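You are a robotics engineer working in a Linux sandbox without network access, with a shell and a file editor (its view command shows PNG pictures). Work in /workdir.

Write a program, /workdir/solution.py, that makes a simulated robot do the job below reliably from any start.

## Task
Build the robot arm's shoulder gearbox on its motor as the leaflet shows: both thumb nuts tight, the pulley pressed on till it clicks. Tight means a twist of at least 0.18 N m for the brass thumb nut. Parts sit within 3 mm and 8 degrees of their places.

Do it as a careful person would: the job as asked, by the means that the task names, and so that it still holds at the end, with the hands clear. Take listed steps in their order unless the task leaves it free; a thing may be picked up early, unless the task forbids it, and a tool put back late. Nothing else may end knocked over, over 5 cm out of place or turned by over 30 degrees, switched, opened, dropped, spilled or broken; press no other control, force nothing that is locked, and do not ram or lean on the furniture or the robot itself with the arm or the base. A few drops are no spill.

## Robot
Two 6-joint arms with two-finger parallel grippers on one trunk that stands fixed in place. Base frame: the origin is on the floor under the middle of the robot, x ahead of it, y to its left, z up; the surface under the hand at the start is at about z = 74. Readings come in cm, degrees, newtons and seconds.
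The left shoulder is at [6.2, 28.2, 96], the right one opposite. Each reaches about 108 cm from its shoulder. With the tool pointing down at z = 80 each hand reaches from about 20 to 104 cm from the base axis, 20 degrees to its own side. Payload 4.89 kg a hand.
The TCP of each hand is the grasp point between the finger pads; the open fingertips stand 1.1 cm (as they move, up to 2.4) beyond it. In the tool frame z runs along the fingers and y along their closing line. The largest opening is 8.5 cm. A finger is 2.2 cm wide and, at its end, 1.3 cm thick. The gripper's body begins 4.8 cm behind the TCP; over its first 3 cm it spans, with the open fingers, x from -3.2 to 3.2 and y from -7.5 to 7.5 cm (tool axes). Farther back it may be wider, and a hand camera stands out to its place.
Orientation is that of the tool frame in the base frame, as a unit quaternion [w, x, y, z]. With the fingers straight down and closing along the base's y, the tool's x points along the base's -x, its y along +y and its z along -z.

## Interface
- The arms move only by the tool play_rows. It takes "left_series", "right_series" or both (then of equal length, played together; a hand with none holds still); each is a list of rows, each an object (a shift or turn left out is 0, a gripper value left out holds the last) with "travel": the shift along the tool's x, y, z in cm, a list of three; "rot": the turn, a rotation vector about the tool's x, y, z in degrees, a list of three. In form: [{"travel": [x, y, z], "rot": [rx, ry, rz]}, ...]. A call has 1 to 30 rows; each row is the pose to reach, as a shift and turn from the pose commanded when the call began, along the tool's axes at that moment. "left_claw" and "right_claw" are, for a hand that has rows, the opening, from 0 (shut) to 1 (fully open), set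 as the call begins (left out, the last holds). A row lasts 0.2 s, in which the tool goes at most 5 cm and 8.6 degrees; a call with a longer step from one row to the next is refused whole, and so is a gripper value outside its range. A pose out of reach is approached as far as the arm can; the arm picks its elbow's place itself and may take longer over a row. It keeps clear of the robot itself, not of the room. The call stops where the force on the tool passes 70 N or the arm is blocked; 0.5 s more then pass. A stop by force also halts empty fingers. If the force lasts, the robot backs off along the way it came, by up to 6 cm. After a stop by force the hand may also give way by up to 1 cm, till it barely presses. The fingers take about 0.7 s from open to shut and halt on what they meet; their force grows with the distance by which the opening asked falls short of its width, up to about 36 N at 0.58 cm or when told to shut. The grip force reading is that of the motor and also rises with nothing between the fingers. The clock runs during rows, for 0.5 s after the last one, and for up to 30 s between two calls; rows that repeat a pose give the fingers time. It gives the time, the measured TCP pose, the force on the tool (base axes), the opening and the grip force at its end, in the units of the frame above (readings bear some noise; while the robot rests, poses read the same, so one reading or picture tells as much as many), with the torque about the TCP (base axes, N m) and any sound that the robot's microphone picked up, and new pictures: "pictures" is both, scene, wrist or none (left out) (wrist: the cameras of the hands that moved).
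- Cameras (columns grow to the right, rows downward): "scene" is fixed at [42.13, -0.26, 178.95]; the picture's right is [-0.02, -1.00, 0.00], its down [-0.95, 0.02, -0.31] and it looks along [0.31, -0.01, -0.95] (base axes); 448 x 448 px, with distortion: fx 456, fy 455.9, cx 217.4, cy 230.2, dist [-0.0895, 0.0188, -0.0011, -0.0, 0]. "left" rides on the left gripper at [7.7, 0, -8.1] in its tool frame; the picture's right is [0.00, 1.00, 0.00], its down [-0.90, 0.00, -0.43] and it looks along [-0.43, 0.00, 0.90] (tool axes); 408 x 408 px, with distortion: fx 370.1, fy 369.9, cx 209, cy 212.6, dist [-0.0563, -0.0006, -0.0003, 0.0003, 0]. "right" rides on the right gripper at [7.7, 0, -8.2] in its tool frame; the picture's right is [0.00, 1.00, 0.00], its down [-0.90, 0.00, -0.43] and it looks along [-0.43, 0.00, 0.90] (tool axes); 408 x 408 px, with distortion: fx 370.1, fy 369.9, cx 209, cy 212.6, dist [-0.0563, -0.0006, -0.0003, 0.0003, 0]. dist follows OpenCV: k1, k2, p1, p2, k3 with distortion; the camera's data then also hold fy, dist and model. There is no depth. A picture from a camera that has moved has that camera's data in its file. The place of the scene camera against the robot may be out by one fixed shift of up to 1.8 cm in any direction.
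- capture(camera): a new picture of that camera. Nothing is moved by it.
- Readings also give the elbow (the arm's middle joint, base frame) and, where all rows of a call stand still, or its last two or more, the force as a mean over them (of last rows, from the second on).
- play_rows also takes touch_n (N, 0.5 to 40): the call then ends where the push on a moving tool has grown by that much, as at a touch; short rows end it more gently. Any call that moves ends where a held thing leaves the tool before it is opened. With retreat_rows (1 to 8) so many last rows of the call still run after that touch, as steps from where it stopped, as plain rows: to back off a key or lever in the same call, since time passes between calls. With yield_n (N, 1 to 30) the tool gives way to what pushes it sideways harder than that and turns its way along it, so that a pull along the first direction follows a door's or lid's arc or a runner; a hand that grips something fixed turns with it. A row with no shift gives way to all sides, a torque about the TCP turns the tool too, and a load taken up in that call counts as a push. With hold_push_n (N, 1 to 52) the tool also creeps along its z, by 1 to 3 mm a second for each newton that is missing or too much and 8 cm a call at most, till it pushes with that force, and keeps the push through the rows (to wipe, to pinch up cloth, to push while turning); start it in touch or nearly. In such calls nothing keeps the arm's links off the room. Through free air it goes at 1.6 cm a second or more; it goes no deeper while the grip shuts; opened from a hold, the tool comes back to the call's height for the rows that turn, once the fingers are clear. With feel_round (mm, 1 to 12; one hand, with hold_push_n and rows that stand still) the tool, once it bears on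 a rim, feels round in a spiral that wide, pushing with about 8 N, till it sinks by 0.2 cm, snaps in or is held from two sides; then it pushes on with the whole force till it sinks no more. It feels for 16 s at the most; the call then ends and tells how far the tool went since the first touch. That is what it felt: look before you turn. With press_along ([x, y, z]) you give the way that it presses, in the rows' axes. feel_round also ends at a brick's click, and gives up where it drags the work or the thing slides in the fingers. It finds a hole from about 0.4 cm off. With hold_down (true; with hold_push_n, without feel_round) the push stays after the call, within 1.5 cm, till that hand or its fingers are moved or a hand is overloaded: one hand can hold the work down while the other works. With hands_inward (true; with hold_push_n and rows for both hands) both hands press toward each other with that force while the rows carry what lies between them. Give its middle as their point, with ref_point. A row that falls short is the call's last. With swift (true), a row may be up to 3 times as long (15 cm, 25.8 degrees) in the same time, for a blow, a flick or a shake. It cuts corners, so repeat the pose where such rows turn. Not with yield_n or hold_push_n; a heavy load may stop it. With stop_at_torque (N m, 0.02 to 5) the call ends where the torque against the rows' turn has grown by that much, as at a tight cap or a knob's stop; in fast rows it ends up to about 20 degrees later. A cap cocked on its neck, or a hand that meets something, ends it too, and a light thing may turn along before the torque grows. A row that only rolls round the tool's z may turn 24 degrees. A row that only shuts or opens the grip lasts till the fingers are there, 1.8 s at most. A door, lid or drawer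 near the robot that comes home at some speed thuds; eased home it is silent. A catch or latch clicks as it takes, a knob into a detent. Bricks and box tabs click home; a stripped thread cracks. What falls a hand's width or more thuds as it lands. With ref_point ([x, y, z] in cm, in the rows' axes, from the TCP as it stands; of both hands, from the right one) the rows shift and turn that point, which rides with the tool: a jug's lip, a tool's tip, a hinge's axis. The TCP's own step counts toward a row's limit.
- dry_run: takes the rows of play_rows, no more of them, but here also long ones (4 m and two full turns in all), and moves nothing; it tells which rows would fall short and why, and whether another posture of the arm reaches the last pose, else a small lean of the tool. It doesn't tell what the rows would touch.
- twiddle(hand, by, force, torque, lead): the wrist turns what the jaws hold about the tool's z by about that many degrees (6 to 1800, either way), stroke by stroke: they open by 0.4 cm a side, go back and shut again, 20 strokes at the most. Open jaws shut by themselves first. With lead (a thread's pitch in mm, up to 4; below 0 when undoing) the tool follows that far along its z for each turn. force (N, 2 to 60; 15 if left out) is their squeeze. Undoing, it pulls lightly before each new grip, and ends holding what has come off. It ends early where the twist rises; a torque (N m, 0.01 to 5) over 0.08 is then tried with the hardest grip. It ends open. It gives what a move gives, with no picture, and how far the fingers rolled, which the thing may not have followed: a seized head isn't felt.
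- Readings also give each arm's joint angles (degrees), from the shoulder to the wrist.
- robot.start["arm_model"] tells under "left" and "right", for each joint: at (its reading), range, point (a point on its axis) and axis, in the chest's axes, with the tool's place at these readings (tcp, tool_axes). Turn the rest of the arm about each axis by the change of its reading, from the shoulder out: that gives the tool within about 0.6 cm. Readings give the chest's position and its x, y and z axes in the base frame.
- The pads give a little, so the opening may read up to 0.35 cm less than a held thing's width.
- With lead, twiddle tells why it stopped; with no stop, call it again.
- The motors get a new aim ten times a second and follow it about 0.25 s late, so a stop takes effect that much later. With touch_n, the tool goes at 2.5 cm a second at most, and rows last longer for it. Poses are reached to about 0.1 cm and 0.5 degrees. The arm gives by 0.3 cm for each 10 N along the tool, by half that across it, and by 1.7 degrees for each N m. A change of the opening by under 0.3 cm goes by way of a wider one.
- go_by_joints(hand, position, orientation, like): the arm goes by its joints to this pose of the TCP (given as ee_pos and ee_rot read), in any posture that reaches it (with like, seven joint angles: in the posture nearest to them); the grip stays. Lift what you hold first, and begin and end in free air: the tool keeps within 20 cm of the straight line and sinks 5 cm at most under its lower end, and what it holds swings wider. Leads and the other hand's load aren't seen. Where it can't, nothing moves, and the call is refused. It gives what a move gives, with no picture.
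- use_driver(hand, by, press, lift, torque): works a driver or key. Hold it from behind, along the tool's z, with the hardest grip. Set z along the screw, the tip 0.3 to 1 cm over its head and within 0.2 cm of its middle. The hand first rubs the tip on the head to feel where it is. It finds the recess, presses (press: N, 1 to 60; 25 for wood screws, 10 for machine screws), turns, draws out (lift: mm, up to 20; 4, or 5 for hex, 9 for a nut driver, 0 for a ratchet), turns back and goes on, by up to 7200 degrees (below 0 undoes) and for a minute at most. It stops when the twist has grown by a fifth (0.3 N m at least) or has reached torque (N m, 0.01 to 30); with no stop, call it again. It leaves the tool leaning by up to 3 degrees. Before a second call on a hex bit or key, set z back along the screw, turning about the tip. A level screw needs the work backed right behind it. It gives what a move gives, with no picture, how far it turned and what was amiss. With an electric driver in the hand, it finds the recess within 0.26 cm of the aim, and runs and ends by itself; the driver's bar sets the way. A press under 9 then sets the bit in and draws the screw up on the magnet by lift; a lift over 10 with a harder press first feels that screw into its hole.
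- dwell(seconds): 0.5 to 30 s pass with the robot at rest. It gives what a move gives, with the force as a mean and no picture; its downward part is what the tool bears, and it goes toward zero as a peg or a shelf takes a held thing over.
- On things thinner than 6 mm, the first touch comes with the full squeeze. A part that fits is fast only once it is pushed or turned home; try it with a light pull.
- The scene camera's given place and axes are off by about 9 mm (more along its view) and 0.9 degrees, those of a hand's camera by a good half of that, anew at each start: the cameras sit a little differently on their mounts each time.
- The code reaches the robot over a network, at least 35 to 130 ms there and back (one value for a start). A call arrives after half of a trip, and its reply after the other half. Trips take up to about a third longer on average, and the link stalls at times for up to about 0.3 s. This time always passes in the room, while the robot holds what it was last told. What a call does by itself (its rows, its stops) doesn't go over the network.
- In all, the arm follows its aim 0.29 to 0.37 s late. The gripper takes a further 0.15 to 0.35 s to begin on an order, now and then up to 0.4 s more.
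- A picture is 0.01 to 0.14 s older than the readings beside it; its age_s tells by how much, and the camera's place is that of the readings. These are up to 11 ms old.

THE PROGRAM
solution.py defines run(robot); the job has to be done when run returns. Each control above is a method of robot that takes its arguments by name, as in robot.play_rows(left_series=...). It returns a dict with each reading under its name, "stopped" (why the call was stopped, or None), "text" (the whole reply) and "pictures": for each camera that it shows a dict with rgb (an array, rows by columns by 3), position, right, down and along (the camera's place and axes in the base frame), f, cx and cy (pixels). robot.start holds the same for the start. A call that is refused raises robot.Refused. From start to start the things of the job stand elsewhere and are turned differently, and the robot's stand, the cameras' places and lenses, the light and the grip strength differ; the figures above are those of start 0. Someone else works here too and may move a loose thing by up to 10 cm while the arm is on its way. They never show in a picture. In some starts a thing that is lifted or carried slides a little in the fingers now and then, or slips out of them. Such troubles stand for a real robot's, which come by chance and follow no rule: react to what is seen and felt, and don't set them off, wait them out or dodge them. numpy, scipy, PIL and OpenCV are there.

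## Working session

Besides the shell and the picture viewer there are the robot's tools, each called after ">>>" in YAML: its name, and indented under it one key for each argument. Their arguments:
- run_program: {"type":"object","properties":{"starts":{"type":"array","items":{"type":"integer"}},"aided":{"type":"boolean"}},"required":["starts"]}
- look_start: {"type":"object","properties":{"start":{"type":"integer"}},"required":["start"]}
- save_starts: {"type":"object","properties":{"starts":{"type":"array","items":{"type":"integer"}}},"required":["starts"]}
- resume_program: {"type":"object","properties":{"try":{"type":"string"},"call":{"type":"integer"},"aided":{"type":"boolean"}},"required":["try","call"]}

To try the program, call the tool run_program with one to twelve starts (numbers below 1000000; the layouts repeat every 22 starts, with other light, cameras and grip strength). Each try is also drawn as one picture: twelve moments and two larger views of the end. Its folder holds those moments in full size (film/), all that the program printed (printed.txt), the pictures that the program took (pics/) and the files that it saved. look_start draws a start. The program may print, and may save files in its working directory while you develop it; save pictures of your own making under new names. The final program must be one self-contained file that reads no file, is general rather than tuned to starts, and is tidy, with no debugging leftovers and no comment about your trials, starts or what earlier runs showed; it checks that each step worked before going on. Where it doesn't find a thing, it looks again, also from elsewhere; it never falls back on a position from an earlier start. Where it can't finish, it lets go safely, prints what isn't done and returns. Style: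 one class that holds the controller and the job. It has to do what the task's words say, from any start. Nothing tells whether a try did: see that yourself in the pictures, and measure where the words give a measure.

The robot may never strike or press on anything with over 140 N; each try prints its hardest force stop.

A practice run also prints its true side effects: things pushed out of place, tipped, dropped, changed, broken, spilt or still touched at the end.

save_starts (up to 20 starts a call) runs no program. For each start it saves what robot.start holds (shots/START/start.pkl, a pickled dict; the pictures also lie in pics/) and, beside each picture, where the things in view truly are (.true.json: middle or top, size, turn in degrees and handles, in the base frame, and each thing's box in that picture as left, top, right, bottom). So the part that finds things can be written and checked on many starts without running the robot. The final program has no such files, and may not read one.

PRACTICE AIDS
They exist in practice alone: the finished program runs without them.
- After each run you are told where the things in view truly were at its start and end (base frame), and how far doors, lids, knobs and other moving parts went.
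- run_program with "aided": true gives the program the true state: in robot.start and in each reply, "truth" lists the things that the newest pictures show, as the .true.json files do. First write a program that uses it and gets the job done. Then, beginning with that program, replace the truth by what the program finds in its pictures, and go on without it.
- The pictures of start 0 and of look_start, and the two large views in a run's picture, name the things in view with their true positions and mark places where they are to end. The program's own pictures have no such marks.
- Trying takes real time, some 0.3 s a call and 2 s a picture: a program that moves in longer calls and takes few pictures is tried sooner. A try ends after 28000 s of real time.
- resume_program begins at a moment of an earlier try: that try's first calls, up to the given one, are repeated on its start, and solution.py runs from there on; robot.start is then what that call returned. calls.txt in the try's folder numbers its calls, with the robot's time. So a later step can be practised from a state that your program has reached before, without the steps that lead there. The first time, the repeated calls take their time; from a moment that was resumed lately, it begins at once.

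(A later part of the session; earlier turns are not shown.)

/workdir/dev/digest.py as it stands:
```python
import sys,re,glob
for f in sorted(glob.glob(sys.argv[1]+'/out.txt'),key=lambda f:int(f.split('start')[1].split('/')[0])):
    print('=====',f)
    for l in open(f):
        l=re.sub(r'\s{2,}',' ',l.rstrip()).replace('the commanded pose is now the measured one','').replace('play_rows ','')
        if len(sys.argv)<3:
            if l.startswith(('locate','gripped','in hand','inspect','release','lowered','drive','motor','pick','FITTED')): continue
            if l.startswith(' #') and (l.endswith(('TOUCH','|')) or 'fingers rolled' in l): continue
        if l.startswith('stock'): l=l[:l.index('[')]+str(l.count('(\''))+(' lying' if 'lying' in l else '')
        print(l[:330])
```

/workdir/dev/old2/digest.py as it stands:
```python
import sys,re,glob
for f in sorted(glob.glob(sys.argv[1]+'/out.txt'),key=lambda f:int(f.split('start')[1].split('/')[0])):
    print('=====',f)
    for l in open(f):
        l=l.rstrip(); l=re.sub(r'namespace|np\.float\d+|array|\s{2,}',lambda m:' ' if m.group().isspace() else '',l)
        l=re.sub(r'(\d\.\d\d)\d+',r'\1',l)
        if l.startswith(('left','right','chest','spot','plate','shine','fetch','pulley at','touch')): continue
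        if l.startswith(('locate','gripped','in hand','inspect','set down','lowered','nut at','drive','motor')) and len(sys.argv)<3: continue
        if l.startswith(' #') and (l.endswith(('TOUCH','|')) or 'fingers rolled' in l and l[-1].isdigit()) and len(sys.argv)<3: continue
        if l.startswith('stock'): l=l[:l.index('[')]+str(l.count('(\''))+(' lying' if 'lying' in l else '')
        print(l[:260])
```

>>> run_program:
  starts: [232,233,234,235,236,237,238,239,240,241,130,243]

```text
start 232: the program ran to its end; ended at 1406 s after 661 calls; force stops 0; side effects: none; picture: runs/034_start232/film.png
truly, at the start (base frame, cm): steel bearing middle [67.1, 19.9, 74.6], turned 163.0 degrees; steel bearing middle [71.9, 20.0, 74.6], turned -148.0 degrees; orange lobed disc middle [77.1, 47.8, 74.6], turned 39.0 degrees; steel ring pin middle [97.4, 3.6, 75.7], turned 96.0 degrees; steel ring pin middle [92.5, 5.6, 75.7], turned 17.0 degrees; steel ring pin middle [72.2, 11.5, 75.7], turned 56.0 degrees; steel ring pin middle [88.3, -3.2, 75.7], turned 167.0 degrees; steel ring pin middle [65.3, -0.3, 75.7], turned 152.0 degrees; steel ring pin middle [68.2, 24.4, 75.7], turned 123.0 degrees; steel ring pin middle [75.4, -16.5, 74.6], turned -169.0 degrees; teal output rotor middle [73.4, 33.2, 76.8], turned -8.0 degrees; white gearbox cover middle [87.8, 41.4, 74.8], turned -103.0 degrees; brass thumb nut middle [66.8, -13.6, 74.7], turned -8.0 degrees; brass thumb nut middle [82.5, -17.5, 74.7], turned 87.0 degrees; white timing pulley middle [92.4, 19.2, 74.9], turned 18.0 degrees; shoulder motor middle [81.0, 15.0, 79.3], turned -90.0 degrees
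truly, at the end (base frame, cm): steel ring pin middle [77.9, 15.7, 81.1], turned 146.0 degrees; white gearbox cover middle [81.0, 15.0, 83.7], turned -89.0 degrees; brass thumb nut middle [81.0, 9.2, 84.1], turned -10.0 degrees; brass thumb nut middle [81.0, 20.8, 84.1], turned 109.0 degrees; white timing pulley middle [81.0, 15.0, 86.1], turned 30.0 degrees
Trouble: the fingers missed the nut.
The gearbox is built: both nuts are tight and the pulley has clicked.

start 233: the program ran to its end; ended at 1328 s after 610 calls; force stops 0; side effects: none; picture: runs/034_start233/film.png
truly, at the start (base frame, cm): steel bearing middle [92.6, -10.2, 74.6], turned 105.0 degrees; steel bearing middle [66.7, 18.3, 74.6], turned -109.0 degrees; orange lobed disc middle [64.2, -9.1, 74.6], turned -86.0 degrees; steel ring pin middle [69.1, -32.9, 75.7], turned -176.0 degrees; steel ring pin middle [88.3, -31.9, 75.7], turned -89.0 degrees; steel ring pin middle [93.7, -16.5, 75.7], turned 121.0 degrees; steel ring pin middle [83.8, -16.4, 75.7], turned 97.0 degrees; steel ring pin middle [69.3, -18.2, 75.7], turned 139.0 degrees; steel ring pin middle [65.1, -3.9, 75.7], turned 63.0 degrees; steel ring pin middle [85.0, -33.4, 75.7], turned 63.0 degrees; teal output rotor middle [66.7, 24.6, 76.8], turned -117.0 degrees; white gearbox cover middle [82.8, 15.7, 74.8], turned 166.0 degrees; brass thumb nut middle [63.7, 7.0, 74.7], turned 150.0 degrees; brass thumb nut middle [92.6, -4.3, 74.7], turned 167.0 degrees; white timing pulley middle [86.2, -22.2, 74.9], turned 81.0 degrees; shoulder motor middle [81.0, 0.0, 79.3], turned -90.0 degrees
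truly, at the end (base frame, cm): steel bearing middle [81.0, 0.0, 84.4], turned 117.0 degrees; steel ring pin middle [78.5, -2.0, 81.1], turned 134.0 degrees; teal output rotor middle [81.0, 0.0, 83.5], turned -151.0 degrees; white gearbox cover middle [80.9, -0.1, 83.7], turned 90.0 degrees; brass thumb nut middle [80.9, -5.8, 84.1], turned 114.0 degrees; brass thumb nut middle [81.0, 5.8, 84.1], turned 169.0 degrees; white timing pulley middle [81.0, 0.0, 86.1], turned 90.0 degrees
Trouble: the fingers missed the pulley.
The gearbox is built: both nuts are tight and the pulley has clicked.

start 234: the program ran to its end; ended at 1651 s after 729 calls; force stops 0; side effects: none; picture: runs/034_start234/film.png
truly, at the start (base frame, cm): steel bearing middle [92.8, 27.9, 74.6], turned -59.0 degrees; steel bearing middle [101.9, -9.7, 74.6], turned -158.0 degrees; orange lobed disc middle [72.5, -13.1, 74.6], turned 96.0 degrees; steel ring pin middle [97.6, -10.1, 75.7], turned -89.0 degrees; steel ring pin middle [86.4, -28.7, 75.7], turned -154.0 degrees; steel ring pin middle [72.5, -4.2, 75.7], turned 38.0 degrees; steel ring pin middle [77.9, -11.5, 75.7], turned -108.0 degrees; steel ring pin middle [72.8, -0.5, 75.7], turned -26.0 degrees; steel ring pin middle [89.2, -35.1, 75.7], turned -23.0 degrees; steel ring pin middle [89.8, -19.9, 75.7], turned 73.0 degrees; teal output rotor middle [72.1, 15.2, 76.8], turned 102.0 degrees; white gearbox cover middle [84.0, 13.5, 74.8], turned 60.0 degrees; brass thumb nut middle [72.6, -38.3, 74.7], turned -51.0 degrees; brass thumb nut middle [71.2, -32.8, 74.7], turned -96.0 degrees; white timing pulley middle [91.2, -27.3, 74.9], turned 78.0 degrees; shoulder motor middle [86.0, -5.0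, 79.3], turned -90.0 degrees
truly, at the end (base frame, cm): steel bearing middle [86.0, -5.0, 84.4], turned -147.0 degrees; steel ring pin middle [82.8, -4.3, 81.1], turned 47.0 degrees; teal output rotor middle [85.9, -5.0, 83.5], turned 89.0 degrees; white gearbox cover middle [86.0, -5.0, 83.7], turned 90.0 degrees; brass thumb nut middle [86.0, 0.8, 84.1], turned 71.0 degrees; brass thumb nut middle [85.9, -10.8, 84.1], turned -127.0 degrees; white timing pulley middle [85.9, -5.0, 86.1], turned 90.0 degrees
Trouble: the cover slipped out of the fingers.
Trouble: the nut slipped out of the fingers.
The gearbox is built: both nuts are tight and the pulley has clicked.

start 235: the program ran to its end; ended at 1635 s after 734 calls; force stops 0; side effects: none; picture: runs/034_start235/film.png
truly, at the start (base frame, cm): steel bearing middle [72.5, -11.2, 74.6], turned 68.0 degrees; steel bearing middle [75.0, 8.2, 74.6], turned -106.0 degrees; orange lobed disc middle [79.0, 32.7, 74.6], turned -64.0 degrees; steel ring pin middle [71.8, -2.5, 75.7], turned -109.0 degrees; steel ring pin middle [70.6, -6.4, 75.7], turned 50.0 degrees; steel ring pin middle [89.5, -10.6, 75.7], turned -177.0 degrees; steel ring pin middle [68.8, -12.2, 75.7], turned -89.0 degrees; steel ring pin middle [99.1, 10.7, 75.7], turned -12.0 degrees; steel ring pin middle [95.0, -16.7, 75.7], turned -36.0 degrees; steel ring pin middle [83.2, -29.0, 75.7], turned 10.0 degrees; teal output rotor middle [74.6, 14.5, 76.8], turned 76.0 degrees; white gearbox cover middle [94.6, 23.3, 74.8], turned -98.0 degrees; brass thumb nut middle [91.8, -26.3, 74.7], turned -166.0 degrees; brass thumb nut middle [89.1, -16.0, 74.7], turned 1.0 degrees; white timing pulley middle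 [109.3, -16.8, 74.9], turned -45.0 degrees
truly, at the end (base frame, cm): steel ring pin middle [82.9, 5.7, 81.1], turned -127.0 degrees; steel ring pin middle [83.5, 3.0, 81.1], turned -81.0 degrees; white gearbox cover middle [86.0, 5.0, 83.7], turned -90.0 degrees; brass thumb nut middle [86.0, -0.8, 84.1], turned -160.0 degrees; brass thumb nut middle [86.0, 10.8, 84.1], turned 9.0 degrees; white timing pulley middle [86.0, 5.0, 86.1], turned 90.0 degrees
Trouble: the fingers missed the cover.
Trouble: the bearing did not go into its seat.
The gearbox is built: both nuts are tight and the pulley has clicked.

start 236: the program ran to its end; ended at 2661 s after 1158 calls; force stops 0; side effects: none; picture: runs/034_start236/film.png
truly, at the start (base frame, cm): steel bearing middle [90.3, 22.2, 74.6], turned 147.0 degrees; steel bearing middle [81.0, 25.1, 74.6], turned -88.0 degrees; orange lobed disc middle [71.8, 7.2, 74.6], turned -169.0 degrees; steel ring pin middle [86.5, -6.8, 75.7], turned -136.0 degrees; steel ring pin middle [98.0, -14.2, 75.7], turned -39.0 degrees; steel ring pin middle [78.9, 18.6, 75.7], turned -132.0 degrees; steel ring pin middle [70.8, -14.3, 75.7], turned 35.0 degrees; steel ring pin middle [93.4, -10.2, 75.7], turned 110.0 degrees; steel ring pin middle [70.6, -2.1, 75.7], turned 4.0 degrees; steel ring pin middle [90.2, -6.9, 75.7], turned -56.0 degrees; teal output rotor middle [78.7, 34.5, 76.8], turned -163.0 degrees; white gearbox cover middle [91.5, 35.7, 74.8], turned 161.0 degrees; brass thumb nut middle [77.5, -31.3, 74.7], turned -9.0 degrees; brass thumb nut middle [98.5, 5.6, 74.7], turned -172.0 degrees; white timing pulley middle [89.2, -17.5, 74.9], turned -3.0 degrees; shoulder motor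 middle [86.0, 5.0, 79.3], turned -90.0 degrees
truly, at the end (base frame, cm): steel bearing middle [90.3, 22.2, 74.6], turned 147.0 degrees; steel ring pin middle [89.1, 5.7, 81.1], turned -166.0 degrees; steel ring pin middle [88.5, 3.0, 81.1], turned -36.0 degrees; teal output rotor middle [86.0, 5.0, 83.5], turned -151.0 degrees; white gearbox cover middle [86.0, 5.0, 83.7], turned 90.0 degrees; brass thumb nut middle [86.0, -0.8, 84.1], turned -3.0 degrees; brass thumb nut middle [93.0, 5.2, 75.2], turned 41.0 degrees; white timing pulley middle [89.2, -17.5, 74.9], turned -3.0 degrees
Trouble: the pin slipped out of the fingers.
Trouble: the nut slipped out of the fingers.
Trouble: the nut can't be got at.
Trouble: the nut can't be got at.
Trouble: the nut can't be got at.
Trouble: the nut can't be got at.
Trouble: the nut can't be got at.
Trouble: the nut can't be got at.
Trouble: the nut can't be got at.
Trouble: the nut can't be got at.
Trouble: the nut can't be got at.
The gearbox is not finished, because the nut can't be got at. Not fitted: 1 x bearing, 1 x nut, 1 x pulley.

start 237: the program ran to its end; ended at 2004 s after 953 calls; force stops 0; side effects: none; picture: runs/034_start237/film.png
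truly, at the start (base frame, cm): steel bearing middle [68.0, 26.8, 74.6], turned -106.0 degrees; steel bearing middle [72.8, 2.3, 74.6], turned 1.0 degrees; orange lobed disc middle [68.8, 38.9, 74.6], turned -159.0 degrees; steel ring pin middle [96.2, 4.9, 75.7], turned 156.0 degrees; steel ring pin middle [90.4, 9.8, 75.7], turned 161.0 degrees; steel ring pin middle [66.7, 4.9, 75.7], turned -123.0 degrees; steel ring pin middle [69.5, 0.6, 75.7], turned -20.0 degrees; steel ring pin middle [69.4, 22.5, 75.7], turned -139.0 degrees; steel ring pin middle [94.5, -9.1, 75.7], turned -83.0 degrees; steel ring pin middle [90.6, -21.5, 75.7], turned -31.0 degrees; teal output rotor middle [72.8, 47.0, 76.8], turned 123.0 degrees; white gearbox cover middle [80.8, 30.0, 74.8], turned 97.0 degrees; brass thumb nut middle [66.2, -15.0, 74.7], turned -39.0 degrees; brass thumb nut middle [96.2, 20.2, 74.7], turned 66.0 degrees; white timing pulley middle [75.5, -26.4, 74.9], turned 166.0 degrees; shoulder motor middle [81.0, 10.0, 79.3], turned -90.0 degrees
truly, at the end (base frame, cm): steel ring pin middle [77.9, 10.7, 81.1], turned -15.0 degrees; white gearbox cover middle [81.0, 10.0, 83.7], turned 90.0 degrees; brass thumb nut middle [80.9, 15.8, 84.1], turned 39.0 degrees; brass thumb nut middle [81.0, 4.2, 84.1], turned 50.0 degrees; white timing pulley middle [81.0, 10.0, 86.1], turned -150.0 degrees
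Trouble: the pin slipped out of the fingers.
Trouble: the pin slipped out of the fingers.
Trouble: the rotor slid in the fingers.
Trouble: the nut slipped out of the fingers.
Trouble: the pulley slipped out of the fingers.
The gearbox is built: both nuts are tight and the pulley has clicked.

start 238: the program ran to its end; ended at 1654 s after 752 calls; force stops 0; side effects: none; picture: runs/034_start238/film.png
truly, at the start (base frame, cm): steel bearing middle [82.8, -11.0, 74.6], turned 77.0 degrees; steel bearing middle [70.2, 14.5, 74.6], turned -158.0 degrees; orange lobed disc middle [78.7, 15.0, 74.6], turned 25.0 degrees; steel ring pin middle [93.5, -8.9, 75.7], turned -176.0 degrees; steel ring pin middle [68.5, 0.0, 75.7], turned -82.0 degrees; steel ring pin middle [92.6, -16.1, 75.7], turned 6.0 degrees; steel ring pin middle [84.3, -18.7, 75.7], turned 100.0 degrees; steel ring pin middle [65.9, -18.4, 75.7], turned 40.0 degrees; steel ring pin middle [64.0, -12.6, 75.7], turned 41.0 degrees; steel ring pin middle [66.2, 8.6, 75.7], turned -39.0 degrees; teal output rotor middle [64.8, 14.2, 76.8], turned -90.0 degrees; white gearbox cover middle [79.2, 29.5, 74.8], turned -19.0 degrees; brass thumb nut middle [67.1, -5.0, 74.7], turned -60.0 degrees; brass thumb nut middle [67.1, -24.0, 74.7], turned 62.0 degrees; white timing pulley middle [95.1, -25.1, 74.9], turned 158.0 degrees; shoulder motor middle [81.0, 0.0, 79.3], turned -90.0 degrees
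truly, at the end (base frame, cm): steel bearing middle [81.0, 0.0, 84.4], turned -173.0 degrees; steel ring pin middle [77.8, 0.7, 81.1], turned -157.0 degrees; teal output rotor middle [81.0, 0.0, 83.6], turned -91.0 degrees; white gearbox cover middle [81.0, -0.1, 83.7], turned -89.0 degrees; brass thumb nut middle [81.0, -5.8, 84.1], turned -94.0 degrees; brass thumb nut middle [80.9, 5.8, 84.1], turned 66.0 degrees; white timing pulley middle [81.0, 0.0, 86.1], turned 150.0 degrees
Trouble: the pin slipped out of the fingers.
Trouble: the fingers missed the lying pin.
Trouble: the fingers missed the lying pin.
The gearbox is built: both nuts are tight and the pulley has clicked.

start 239: the program ran to its end; ended at 1981 s after 898 calls; force stops 0; side effects: none; picture: runs/034_start239/film.png
truly, at the start (base frame, cm): steel bearing middle [81.2, 26.8, 74.6], turned 161.0 degrees; steel bearing middle [93.7, 43.8, 74.6], turned 65.0 degrees; orange lobed disc middle [84.2, 32.2, 74.6], turned -90.0 degrees; steel ring pin middle [77.4, 12.7, 75.7], turned -154.0 degrees; steel ring pin middle [95.1, 11.0, 75.7], turned 11.0 degrees; steel ring pin middle [96.2, -0.1, 75.7], turned 143.0 degrees; steel ring pin middle [75.2, 3.5, 75.7], turned -65.0 degrees; steel ring pin middle [96.1, 15.5, 75.7], turned 138.0 degrees; steel ring pin middle [71.6, 20.1, 75.7], turned 53.0 degrees; steel ring pin middle [85.7, -18.3, 75.7], turned 11.0 degrees; teal output rotor middle [87.5, 41.7, 76.8], turned 33.0 degrees; white gearbox cover middle [95.3, 28.4, 74.8], turned -104.0 degrees; brass thumb nut middle [88.5, -10.9, 74.7], turned 46.0 degrees; brass thumb nut middle [101.0, 8.6, 74.7], turned -34.0 degrees; white timing pulley middle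 [93.0, -16.9, 74.9], turned 103.0 degrees; shoulder motor middle [86.0, 10.0, 79.3], turned -90.0 degrees
truly, at the end (base frame, cm): steel ring pin middle [83.4, 8.0, 81.1], turned -14.0 degrees; steel ring pin middle [82.9, 10.7, 81.1], turned 171.0 degrees; white gearbox cover middle [86.0, 10.0, 83.7], turned -90.0 degrees; brass thumb nut middle [86.0, 15.8, 84.1], turned 22.0 degrees; brass thumb nut middle [86.0, 4.2, 84.1], turned -58.0 degrees; white timing pulley middle [86.0, 10.0, 86.1], turned 150.0 degrees
Trouble: the pin slipped out of the fingers.
Trouble: the pin slipped out of the fingers.
Trouble: the nut slipped out of the fingers.
The gearbox is built: both nuts are tight and the pulley has clicked.

start 240: the program ran to its end; ended at 8007 s after 4855 calls; force stops 0; side effects: none; picture: runs/034_start240/film.png
truly, at the start (base frame, cm): steel bearing middle [86.9, 29.7, 74.6], turned 4.0 degrees; steel bearing middle [81.0, 22.8, 74.6], turned 106.0 degrees; orange lobed disc middle [74.5, 30.5, 74.6], turned 176.0 degrees; steel ring pin middle [70.0, 4.5, 75.7], turned -93.0 degrees; steel ring pin middle [92.4, -1.3, 75.7], turned -119.0 degrees; steel ring pin middle [79.0, -25.1, 75.7], turned 101.0 degrees; steel ring pin middle [96.8, -13.4, 75.7], turned 125.0 degrees; steel ring pin middle [83.4, -12.2, 75.7], turned -108.0 degrees; steel ring pin middle [85.6, -15.4, 75.7], turned 51.0 degrees; steel ring pin middle [70.1, -4.1, 75.7], turned -9.0 degrees; teal output rotor middle [86.8, 23.7, 76.8], turned 164.0 degrees; white gearbox cover middle [88.0, 44.8, 74.8], turned -105.0 degrees; brass thumb nut middle [71.5, 17.1, 74.7], turned 100.0 degrees; brass thumb nut middle [91.7, -8.8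, 74.7], turned -86.0 degrees; white timing pulley middle [94.5, -22.4, 74.9], turned 13.0 degrees
truly, at the end (base frame, cm): steel bearing middle [86.9, 29.7, 74.6], turned 4.0 degrees; steel ring pin middle [83.5, 8.0, 81.1], turned 110.0 degrees; teal output rotor middle [86.0, 10.0, 83.5], turned 150.0 degrees; white gearbox cover middle [86.0, 10.0, 83.7], turned -90.0 degrees; brass thumb nut middle [74.0, 13.5, 74.7], turned 95.0 degrees; brass thumb nut middle [91.7, -8.8, 74.7], turned -86.0 degrees; white timing pulley middle [94.5, -22.4, 74.9], turned 13.0 degrees
Trouble: the pin slipped out of the fingers.
Trouble: the cover slipped out of the fingers.
Trouble: no nut could be taken.
Trouble: no nut could be taken.
Trouble: no nut could be taken.
Trouble: no nut could be taken.
Trouble: no nut could be taken.
Trouble: no nut could be taken.
Trouble: no nut could be taken.
Trouble: no nut could be taken.
Trouble: no nut could be taken.
Trouble: no nut could be taken.
The gearbox is not finished, because no nut could be taken. Not fitted: 1 x bearing, 2 x nut, 1 x pulley.

start 241: the program ran to its end; ended at 1580 s after 719 calls; force stops 0; side effects: none; picture: runs/034_start241/film.png
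truly, at the start (base frame, cm): steel bearing middle [91.1, 29.3, 74.6], turned -11.0 degrees; steel bearing middle [66.8, 17.7, 74.6], turned 50.0 degrees; orange lobed disc middle [78.1, 15.1, 74.6], turned -142.0 degrees; steel ring pin middle [95.0, -37.2, 75.7], turned 87.0 degrees; steel ring pin middle [87.7, -27.5, 75.7], turned 92.0 degrees; steel ring pin middle [81.2, -28.5, 75.7], turned -167.0 degrees; steel ring pin middle [68.3, -33.5, 75.7], turned -27.0 degrees; steel ring pin middle [91.2, -18.1, 75.7], turned 26.0 degrees; steel ring pin middle [70.8, -8.0, 75.7], turned 85.0 degrees; steel ring pin middle [80.9, -18.3, 75.7], turned -21.0 degrees; teal output rotor middle [96.5, 2.7, 76.8], turned -119.0 degrees; white gearbox cover middle [92.9, 14.6, 74.8], turned -88.0 degrees; brass thumb nut middle [94.6, -4.8, 74.7], turned 156.0 degrees; brass thumb nut middle [86.0, -17.8, 74.7], turned 157.0 degrees; white timing pulley middle [68.0, -13.0, 74.9], turned -170.0 degrees; shoulder motor middle [81.0, -5.0, 79.3], turned -90.0 degrees
truly, at the end (base frame, cm): steel bearing middle [81.0, -5.0, 84.4], turned -35.0 degrees; steel ring pin middle [77.9, -4.3, 81.1], turned -22.0 degrees; teal output rotor middle [81.0, -5.0, 83.5], turned -150.0 degrees; white gearbox cover middle [81.0, -5.0, 83.7], turned -90.0 degrees; brass thumb nut middle [81.0, 0.8, 84.1], turned 104.0 degrees; brass thumb nut middle [81.0, -10.8, 84.1], turned 138.0 degrees; white timing pulley middle [81.0, -5.0, 86.1], turned -150.0 degrees
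Trouble: the disc slipped out of the fingers.
Trouble: the pin slipped out of the fingers.
Trouble: the bearing slipped out of the fingers.
Trouble: the bearing slipped out of the fingers.
The gearbox is built: both nuts are tight and the pulley has clicked.

start 130: the program ran to its end; ended at 1448 s after 653 calls; force stops 0; side effects: none; picture: runs/034_start130/film.png
truly, at the start (base frame, cm): steel bearing middle [86.9, 29.7, 74.6], turned 4.0 degrees; steel bearing middle [81.0, 22.8, 74.6], turned 106.0 degrees; orange lobed disc middle [74.5, 30.5, 74.6], turned 176.0 degrees; steel ring pin middle [70.0, 4.5, 75.7], turned -93.0 degrees; steel ring pin middle [92.4, -1.3, 75.7], turned -119.0 degrees; steel ring pin middle [79.0, -25.1, 75.7], turned 101.0 degrees; steel ring pin middle [96.8, -13.4, 75.7], turned 125.0 degrees; steel ring pin middle [83.4, -12.2, 75.7], turned -108.0 degrees; steel ring pin middle [85.6, -15.4, 75.7], turned 51.0 degrees; steel ring pin middle [70.1, -4.1, 75.7], turned -9.0 degrees; teal output rotor middle [86.8, 23.7, 76.8], turned 164.0 degrees; white gearbox cover middle [88.0, 44.8, 74.8], turned -105.0 degrees; brass thumb nut middle [71.5, 17.1, 74.7], turned 100.0 degrees; brass thumb nut middle [91.7, -8.8, 74.7], turned -86.0 degrees; white timing pulley middle [94.5, -22.4, 74.9], turned 13.0 degrees; shoulder motor middle [86.0, 10.0, 79.3], turned -90.0 degrees
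truly, at the end (base frame, cm): steel ring pin middle [82.9, 10.7, 81.1], turned 166.0 degrees; white gearbox cover middle [86.0, 10.0, 83.7], turned -90.0 degrees; brass thumb nut middle [86.0, 4.2, 84.1], turned 57.0 degrees; brass thumb nut middle [86.0, 15.8, 84.1], turned -87.0 degrees; white timing pulley middle [86.0, 10.0, 86.1], turned 30.0 degrees
The gearbox is built: both nuts are tight and the pulley has clicked.

start 243: the program ran to its end; ended at 1613 s after 697 calls; force stops 0; side effects: none; picture: runs/034_start243/film.png
truly, at the start (base frame, cm): steel bearing middle [90.7, 24.0, 74.6], turned -66.0 degrees; steel bearing middle [66.4, -6.9, 74.6], turned -164.0 degrees; orange lobed disc middle [95.0, 13.7, 74.6], turned -56.0 degrees; steel ring pin middle [93.0, -15.7, 75.7], turned -38.0 degrees; steel ring pin middle [89.8, -20.8, 75.7], turned 92.0 degrees; steel ring pin middle [78.4, -34.3, 75.7], turned 5.0 degrees; steel ring pin middle [81.2, -12.1, 75.7], turned 175.0 degrees; steel ring pin middle [98.0, 0.1, 75.7], turned -87.0 degrees; steel ring pin middle [85.6, -13.7, 75.7], turned -79.0 degrees; steel ring pin middle [74.1, -31.5, 74.6], turned -2.0 degrees; teal output rotor middle [64.4, 8.5, 76.8], turned 11.0 degrees; white gearbox cover middle [86.3, 35.8, 74.8], turned -6.0 degrees; brass thumb nut middle [69.4, 1.1, 74.7], turned -44.0 degrees; brass thumb nut middle [98.1, -25.8, 74.7], turned -136.0 degrees; white timing pulley middle [93.5, -9.8, 74.9], turned 111.0 degrees
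truly, at the end (base frame, cm): steel bearing middle [81.0, 0.0, 84.4], turned -92.0 degrees; steel ring pin middle [77.9, 0.7, 81.1], turned -76.0 degrees; teal output rotor middle [81.0, 0.0, 83.5], turned 31.0 degrees; white gearbox cover middle [80.9, 0.0, 83.7], turned -90.0 degrees; brass thumb nut middle [81.0, -5.8, 84.1], turned -49.0 degrees; brass thumb nut middle [81.0, 5.8, 84.1], turned -131.0 degrees; white timing pulley middle [81.0, 0.0, 86.1], turned 90.0 degrees
Trouble: the fingers missed the nut.
Trouble: the bearing did not go into its seat.
The gearbox is built: both nuts are tight and the pulley has clicked.
```

```bash
cd /workdir/dev; python digest.py '../runs/034_start240' all | awk '/FITTED cover/,0' | head -42 | cut -c1-220; echo ......; python digest.py '../runs/034_start236' all | awk '/FITTED nut 12/,0' | head -40 | cut -c1-260; grep -h gripped ../runs/034_start*/out.txt | awk '{print int($NF)}' | sort -n | uniq -c | tr '\n' ' '
```

```text
FITTED cover 11 1080.1
locate 645 nut [71.3 17.09 74. ] [ 0.18 -0.01 0. ] -0.0 0.25 0.98
locate2 645 nut [71.48 17.08 74. ] [-0. -0. 0.] 0.0 0.25 0.98
search 661 4 [('nut', [71.5, 17.1, -0.3], 0.69), ('lying nut', [71.4, 17.1, -0.6], 0.63)]
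examine 661 [('nut', [71.3, 17.1, 0.0], 0.85)] -> [('nut', [71.5, 17.1, 0.0], 0.69)] 0.0
pick 661 1111.7 nut [71.55 17.09 74. ] left 0 [-10. 0. 0.] 3.98
gripped 668 2.78 [-0.01 -0. 2.83] 21.8
put_aside 668 nut [71.59 17.11 75.98]
 #672 t=1132.5 l {'touch_n': 3.0} pos=[73.93, 16.45, 76.82] F=[-0.6, 0.5, 0.3] w=2.78 | stopped in row 3 (left hand): TOUCH
release 672 nut [73.96 16.45 73.99]
put down 674 [('nut', [74.0, 16.5, 0.0], 0.0)]
locate 678 nut [73.96 16.45 74. ] [-0.08 0.03 0. ] 0.0 0.43 1.0
locate2 678 nut [73.88 16.48 74. ] [ 0. -0. 0.] 0.0 0.43 1.0
search 694 4 [('nut', [74.0, 16.5, -0.2], 0.7), ('lying nut', [74.0, 16.5, -0.5], 0.64)]
examine 694 [('nut', [74.0, 16.5, 0.0], 0.0)] -> [('nut', [74.0, 16.5, 0.0], 0.7)] 0.0
pick 694 1165.2 nut [73.96 16.45 74. ] left 0 [-10. 0. 0.] 3.96
gripped 701 2.75 [ 0. -0. 2.72] 21.5
put_aside 701 nut [73.98 16.5 76.02]
 #706 t=1186.2 l {'touch_n': 3.0} pos=[74.07, 14.96, 76.68] F=[0.6, -0.1, 0.4] w=2.75 | stopped in row 3 (left hand): TOUCH
release 706 nut [74.06 14.95 73.96]
put down 708 [('nut', [74.1, 15.0, 0.0], 0.0)]
locate 712 nut [74.06 14.95 74. ] [-0.08 -0.01 0. ] -0.0 0.43 1.0
locate2 712 nut [73.98 14.94 74. ] [ 0. -0. 0.] -0.0 0.43 1.0
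search 728 4 [('nut', [74.0, 14.9, -0.3], 0.69), ('lying nut', [74.1, 15.0, -0.4], 0.63)]
examine 728 [('nut', [74.1, 15.0, 0.0], 0.0)] -> [('nut', [74.0, 14.9, 0.0], 0.69)] 0.0
pick 728 1218.5 nut [74. 14.89 74. ] left 0 [-10. 0. 0.] 3.26
gripped 735 2.72 [-0.08 0. 2.84] 22.2
put_aside 735 nut [73.98 14.83 75.95]
 #740 t=1239.6 l {'touch_n': 3.0} pos=[73.93, 13.44, 76.82] F=[-0.3, -0.7, 0.6] w=2.72 | stopped in row 2 (left hand): TOUCH
release 740 nut [74.01 13.43 73.98]
put down 742 [('nut', [74.0, 13.4, 0.0], 0.0)]
locate 746 nut [74.01 13.43 74. ] [-0.07 0.01 0. ] 0.0 0.27 1.0
locate2 746 nut [73.94 13.44 74. ] [0. 0. 0.] -0.0 0.28 1.0
search 762 4 [('nut', [73.9, 13.4, -0.2], 0.7), ('lying nut', [74.0, 13.4, -0.4], 0.64)]
examine 762 [('nut', [74.0, 13.4, 0.0], 0.0)] -> [('nut', [73.9, 13.4, 0.0], 0.7)] 0.0
pick 762 1272.5 nut [73.95 13.43 74. ] left 0 [-10. 0. 0.] 3.05
gripped 769 2.71 [ 0.07 -0. 2.78] 21.3
put_aside 769 nut [73.94 13.33 75.99]
 #774 t=1293.7 l {'touch_n': 3.0} pos=[74.05, 13.47, 76.75] F=[0.3, -0.3, 0.0] w=2.71 | stopped in row 2 (left hand): TOUCH
release 774 nut [73.98 13.46 73.97]
put down 776 [('nut', [74.0, 13.5, 0.0], 0.0)]
locate 780 nut [73.98 13.46 74. ] [-0. 0.02 0. ] -0.0 0.44 1.0
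......
FITTED nut 12 1111.7
locate 546 nut [98.3 5.55 73.98] [0.12 0.06 0. ] -0.0 0.99 1.0
locate2 546 nut [98.42 5.62 73.98] [ 0. -0. 0.] 0.0 0.98 1.0
pick 546 1125.1 nut [98.42 5.62 73.98] left 1 [-40. -20. -0.] 0.35
gripped 555 2.73 [0.78 0. 2.91] 23.9
put_aside 555 nut [98.39 5.62 75.95]
 #556 t=1142.2 l {} pos=[93.14, 10.24, 85.08] F=[0.0, -0.3, 0.1] w=0.01 | stopped in row 10 (left hand): the held thing left the tool; 
Trouble: the nut slipped out of the fingers.
survey 580 set() 3 []
stock 580 set() 3
locate 585 nut [92.75 5.25 73.98] [-1.46 0.11 0. ] 0.0 0.0 0.21
locate2 585 inverted nut [91.3 5.36 73.98] [-0.54 0.14 0. ] 0.0 0.0 0.31
search 601 4 [('nut', [92.9, 5.3, -0.4], 0.89), ('lying nut', [92.9, 5.3, -0.6], 0.72)]
examine 601 [('nut', [92.8, 5.3, 0.0], 0.81)] -> [('nut', [92.9, 5.3, 0.0], 0.89)] 0.0
drag 601 [('nut', [92.9, 5.3, 0.0], 0.89)]
Trouble: the nut can't be got at.
survey 624 set() 3 []
search_all 634 {'nut'} [('nut', [92.7, 5.2, -0.3], 0.92), ('nut', [92.8, 5.2, -0.4], 0.88), ('lying nut', [92.8, 5.1, -0.3], 0.78), ('lying nut', [92.8, 5.3, -0.8], 0.73)]
search 650 4 [('nut', [92.8, 5.2, -0.3], 0.89), ('lying nut', [93.0, 5.2, -0.4], 0.72)]
examine 650 [('nut', [92.7, 5.2, -0.3], 0.92)] -> [('nut', [92.8, 5.2, 0.0], 0.89)] 0.0
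stock 650 set() 3
locate 654 nut [92.84 5.17 73.98] [-1.5 -0.08 0. ] 0.0 0.0 0.33
locate2 654 inverted nut [91.34 5.09 73.98] [-0.76 -0.17 0. ] 0.0 0.0 0.21
search 670 4 [('nut', [92.8, 5.2, -0.4], 0.89), ('lying nut', [92.8, 5.2, -0.6], 0.73)]
examine 670 [('nut', [92.8, 5.2, 0.0], 0.89)] -> [('nut', [92.8, 5.2, 0.0], 0.89)] 0.0
drag 670 [('nut', [92.8, 5.2, 0.0], 0.89)]
Trouble: the nut can't be got at.
survey 693 set() 3 []
search_all 703 {'nut'} [('nut', [92.7, 5.2, -0.3], 0.92), ('nut', [92.9, 5.3, -0.3], 0.86), ('lying nut', [92.8, 5.3, -0.9], 0.76), ('lying nut', [92.8, 5.3, -0.9], 0.73)]
search 719 4 [('nut', [92.8, 5.2, -0.3], 0.9), ('lying nut', [92.8, 5.2, -0.4], 0.72)]
examine 719 [('nut', [92.7, 5.2, -0.3], 0.92)] -> [('nut', [92.8, 5.2, 0.0], 0.9)] 0.0
stock 719 set() 3
locate 723 nut [92.84 5.22 73.98] [-1.39 0. 0. ] -0.0 0.0 0.4
locate2 723 inverted nut [91.45 5.22 73.98] [-0.54 0.07 0. ] -0.0 0.0 0.4
search 739 4 [('nut', [92.8, 5.2, -0.3], 0.89), ('lying nut', [92.8, 5.2, -0.6], 0.72)]
examine 739 [('nut', [92.8, 5.2, 0.0], 0.9)] -> [('nut', [92.8, 5.2, 0.0], 0.89)] 0.0
drag 739 [('nut', [92.8, 5.2, 0.0], 0.89)]
Trouble: the nut can't be got at.
survey 762 set() 3 []
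search_all 772 {'nut'} [('nut', [92.7, 5.2, -0.3], 0.92), ('nut', [92.9, 5.2, -0.4], 0.86), ('lying nut', [92.7, 5.3, -0.7], 0.76), ('lying nut', [92.8, 5.3, -0.9], 0.73)]
    100 21      65 22      25 23       4 24      14 25       6 26      17 27      10 28      12 37       6 38      25 39      35 40      11 41      16 42       6 43      10 44       8 45 Traceback (most recent call last):
  File "/workdir/dev/digest.py", line 10, in <module>
    print(l[:330])
    ~~~~~^^^^^^^^^
BrokenPipeError: [Errno 32] Broken pipe
```

```bash
cd /workdir/dev; cat t11.py; python digest.py '../runs/034_start23[2-57-9]' | grep -v -e '^put_aside' -e '^put down' -e 'heard: snap' -e '^The gearbox' -e '^stock' -e '^search ' | cut -c1-170; python digest.py '../runs/034_start24[13]' | grep -v -e '^put_aside' -e '^put down' -e 'heard: snap' -e '^The gearbox' -e '^stock' -e '^search ' | cut -c1-170
```

```text
exec(open('det.py').read())
ims=[]
for a in sys.argv[1:]:
    f,n=a.split(':'); V=views(f'../runs/{f}'); n=int(n)
    v=min(V,key=lambda v:abs(v.n-n)); im=np.ascontiguousarray(v.rgb[...,::-1]); cv2.putText(im,f'{f} {v.n}',(5,15),0,0.5,(0,255,255),1); ims.append(im)
mont(ims,'/tmp/m.png',min(3,len(ims)),1.2)
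===== ../runs/034_start232/out.txt
survey 79 {'pin'} 14 [('pin', [115.0, -42.7, 0.0], 0.86), ('lying pin', [75.4, -16.5, 0.0], 0.94)]
Trouble: the fingers missed the nut.
survey 572 set() 3 [('pin', [115.0, -42.6, 0.0], 0.83)]
DONE 1405.8 661
===== ../runs/034_start233/out.txt
survey 79 set() 15 []
Trouble: the fingers missed the pulley.
survey 580 set() 1 []
DONE 1327.8 610
===== ../runs/034_start234/out.txt
survey 79 {'pin'} 14 []
search_all 88 {'pin'} [('pin', [77.9, -11.5, -0.1], 0.71), ('lying pin', [77.8, -11.5, 2.0], 0.27), ('lying pin', [80.2, -24.8, 3.0], 0.25), ('lying pin', [80.4, -26.1, 2
examine 97 [('pin', [77.9, -11.5, -0.1], 0.71)] -> [('pin', [77.8, -11.5, 0.0], 0.76)] 0.0
 #335 t=610.9 r {'hold_push_n': 12.0, 'feel_round': 2.0} pos=[82.85, -4.27, 84.33] F=[-0.7, -0.9, 1.9] w=1.19 | the right tool went since the first touch: [0.04, -0.02, -
 #441 t=786.9 r {'touch_n': 3.0} pos=[76.81, 14.88, 78.13] F=[-0.2, -0.7, 0.4] w=0.0 | stopped in row 3 (right hand): the held thing left the tool; 
Trouble: the cover slipped out of the fingers.
survey 471 set() 5 []
 #515 t=933.6 r {} pos=[77.13, -28.93, 80.19] F=[-0.6, -0.6, -0.3] w=0.0 | stopped in row 9 (right hand): the held thing left the tool; 
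Trouble: the nut slipped out of the fingers.
survey 539 set() 4 []
examine 604 [('lying nut', [74.1, -40.5, 0.0], 0.0)] -> [('lying nut', [74.1, -40.7, 0.0], 0.68)] 159.0
DONE 1650.5 729
===== ../runs/034_start235/out.txt
survey 78 {'pin'} 14 [('pin', [68.9, -12.2, 0.0], 0.99)]
Trouble: the fingers missed the cover.
survey 480 set() 5 []
 #637 t=1448.9 l {'hold_push_n': 12.0, 'feel_round': 2.0} pos=[85.95, 4.99, 86.88] F=[1.4, -1.3, 1.1] w=1.99 | the left tool went since the first touch: [-0.11, 0.04, 0.0
 #642 t=1460.5 l {'hold_push_n': 12.0, 'feel_round': 3.0} pos=[85.97, 4.98, 86.86] F=[1.4, 0.5, 1.3] w=1.99 | the left tool went since the first touch: [-0.12, 0.02, 0.0]
 #646 t=1471.6 l {'hold_push_n': 12.0, 'feel_round': 4.0} pos=[86.11, 4.95, 86.88] F=[-1.2, 0.1, 1.9] w=1.99 | the left tool went since the first touch: [0.09, -0.07, 0.0
Trouble: the bearing did not go into its seat.
DONE 1634.6 734
===== ../runs/034_start237/out.txt
survey 79 set() 15 []
examine 270 [('pin', [100.5, 21.2, 0.0], 0.91)] -> None None
survey 291 set() 9 []
 #328 t=553.8 l {} pos=[84.04, 4.58, 89.3] F=[-0.2, 0.2, -0.4] w=0.0 | stopped in row 11 (left hand): the held thing left the tool; 
Trouble: the pin slipped out of the fingers.
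survey 358 {'pin'} 8 [('lying pin', [82.2, -0.3, 0.0], 0.96)]
 #379 t=659.2 r {} pos=[82.63, -12.66, 80.47] F=[-0.8, 0.3, 0.1] w=0.0 | stopped in row 9 (right hand): the held thing left the tool; 
Trouble: the pin slipped out of the fingers.
survey 409 {'pin'} 7 [('lying pin', [82.2, -0.3, 0.0], 0.96), ('lying pin', [88.5, -18.0, 0.0], 0.94)]
Trouble: the rotor slid in the fingers.
 #696 t=1225.2 r {} pos=[71.25, -8.15, 80.23] F=[0.3, 0.5, -0.4] w=0.02 | stopped in row 8 (right hand): the held thing left the tool; 
Trouble: the nut slipped out of the fingers.
survey 720 set() 4 []
examine 816 [('lying nut', [67.6, 1.4, 0.0], 0.0)] -> [('lying nut', [67.7, 1.4, 0.0], 0.67)] 129.0
 #901 t=1906.5 r {} pos=[67.46, 3.05, 79.48] F=[-0.6, 0.0, 0.5] w=0.0 | stopped in row 18 (right hand): the held thing left the tool; 
Trouble: the pulley slipped out of the fingers.
survey 925 set() 1 []
DONE 2004.3 953
===== ../runs/034_start238/out.txt
survey 80 {'pin'} 14 [('pin', [64.0, -12.6, 0.0], 1.0)]
 #164 t=299.1 l {'hold_push_n': 12.0, 'feel_round': 2.0} pos=[80.94, -3.06, 84.41] F=[2.1, -1.1, 7.6] w=1.16 | the left tool went since the first touch: [-0.07, 0.03, -0.
 #295 t=500.0 r {} pos=[72.63, -4.28, 82.51] F=[-1.3, -0.3, 0.5] w=0.01 | stopped in row 11 (right hand): the held thing left the tool; 
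Trouble: the pin slipped out of the fingers.
survey 325 {'pin'} 7 [('lying pin', [73.9, -1.8, 0.0], 0.7)]
Trouble: the fingers missed the lying pin.
survey 419 {'pin'} 6 [('lying pin', [74.2, -3.3, 0.0], 0.69)]
Trouble: the fingers missed the lying pin.
survey 466 {'pin'} 6 [('lying pin', [74.2, -2.6, 0.0], 0.74)]
search_all 474 {'pin'} [('lying pin', [74.3, -2.5, 0.1], 0.83), ('lying pin', [74.4, -2.6, -0.2], 0.74), ('pin', [74.8, -2.9, -2.7], 0.34), ('pin', [74.2, -2.1, -2.5], 0.
examine 491 [('pin', [74.8, -2.9, -2.7], 0.34)] -> [('lying pin', [74.3, -2.6, 0.0], 0.77)] 103.56
drag 496 [('lying pin', [74.2, -2.7, 0.0], 0.94)]
dragged 505 [('lying pin', [72.7, -2.3, 0.0], 0.94)]
drag 509 [('lying pin', [73.3, -2.1, 0.0], 0.96)]
dragged 517 [('lying pin', [71.8, -1.0, 0.0], 0.96)]
DONE 1654.1 752
===== ../runs/034_start239/out.txt
survey 79 set() 15 [('pin', [121.7, 33.6, 0.0], 0.8)]
 #146 t=264.6 l {} pos=[81.02, 5.24, 88.58] F=[0.4, 0.5, 0.8] w=0.0 | stopped in row 9 (left hand): the held thing left the tool; 
Trouble: the pin slipped out of the fingers.
survey 176 {'pin'} 12 [('lying pin', [77.0, 1.8, 0.0], 0.91)]
Trouble: the pin slipped out of the fingers.
survey 345 {'pin'} 8 [('lying pin', [74.3, 13.5, 0.0], 0.97), ('lying pin', [77.0, 1.9, 0.0], 0.93)]
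 #627 t=1108.2 l {} pos=[80.14, -2.98, 80.16] F=[0.0, -0.8, 0.3] w=0.0 | stopped in row 10 (left hand): the held thing left the tool; 
Trouble: the nut slipped out of the fingers.
survey 651 {'nut'} 3 []
search_all 661 {'nut'} [('lying nut', [87.4, -21.7, 0.1], 0.77), ('nut', [87.2, -21.6, 0.2], 0.62)]
examine 678 [('lying nut', [87.4, -21.7, 0.1], 0.77)] -> [('lying nut', [87.3, -21.6, 0.0], 0.71)] 15.0
examine 744 [('lying nut', [87.3, -21.6, 0.0], 0.71)] -> [('lying nut', [87.3, -21.6, 0.0], 0.72)] 9.0
examine 774 [('lying nut', [72.5, 18.1, 0.0], 0.0)] -> [('lying nut', [72.5, 17.9, 0.0], 0.73)] 26.88
DONE 1981.1 898
===== ../runs/034_start241/out.txt
survey 80 set() 15 []
 #122 t=222.6 l {} pos=[79.21, 6.0, 88.03] F=[0.0, -0.4, -1.0] w=0.0 | stopped in row 12 (left hand): the held thing left the tool; 
Trouble: the disc slipped out of the fingers.
survey 152 set() 14 []
Trouble: the pin slipped out of the fingers.
survey 251 {'pin'} 11 [('lying pin', [87.0, -25.8, 0.0], 0.94), ('lying pin', [116.5, 24.7, 0.0], 0.69)]
Trouble: the bearing slipped out of the fingers.
 #628 t=1419.1 l {} pos=[91.0, 29.39, 79.47] F=[0.2, -0.6, -0.8] w=0.0 | stopped in row 3 (left hand): the held thing left the tool; 
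Trouble: the bearing slipped out of the fingers.
survey 658 set() 2 []
DONE 1579.8 719
===== ../runs/034_start243/out.txt
survey 79 {'pin'} 14 [('lying pin', [74.1, -31.5, 0.0], 0.95)]
 #341 t=618.0 l {'hold_push_n': 12.0, 'feel_round': 2.0} pos=[77.81, 0.63, 84.17] F=[-0.2, -0.1, 2.3] w=1.21 | the left tool went since the first touch: [-0.15, -0.03, -1
Trouble: the fingers missed the nut.
survey 498 set() 4 []
 #602 t=1419.0 l {'hold_push_n': 12.0, 'feel_round': 2.0} pos=[80.72, -0.01, 86.88] F=[0.7, -1.0, 0.8] w=1.97 | the left tool went since the first touch: [-0.17, 0.01, 0.
 #607 t=1441.8 l {'hold_push_n': 12.0, 'feel_round': 3.0} pos=[80.88, -0.05, 86.88] F=[-6.5, 0.8, 7.5] w=1.96 | the left tool went since the first touch: [0.06, -0.04, 0.
 #611 t=1452.8 l {'hold_push_n': 12.0, 'feel_round': 4.0} pos=[80.75, -0.08, 86.9] F=[0.6, -0.1, 1.5] w=1.96 | the left tool went since the first touch: [-0.12, -0.05, 0.
Trouble: the bearing did not go into its seat.
 #643 t=1515.9 l {'hold_push_n': 12.0, 'feel_round': 2.0} pos=[80.89, -0.05, 86.87] F=[0.6, 0.3, 2.0] w=1.96 | the left tool went since the first touch: [-0.19, 0.03, -0.
DONE 1612.9 697
```

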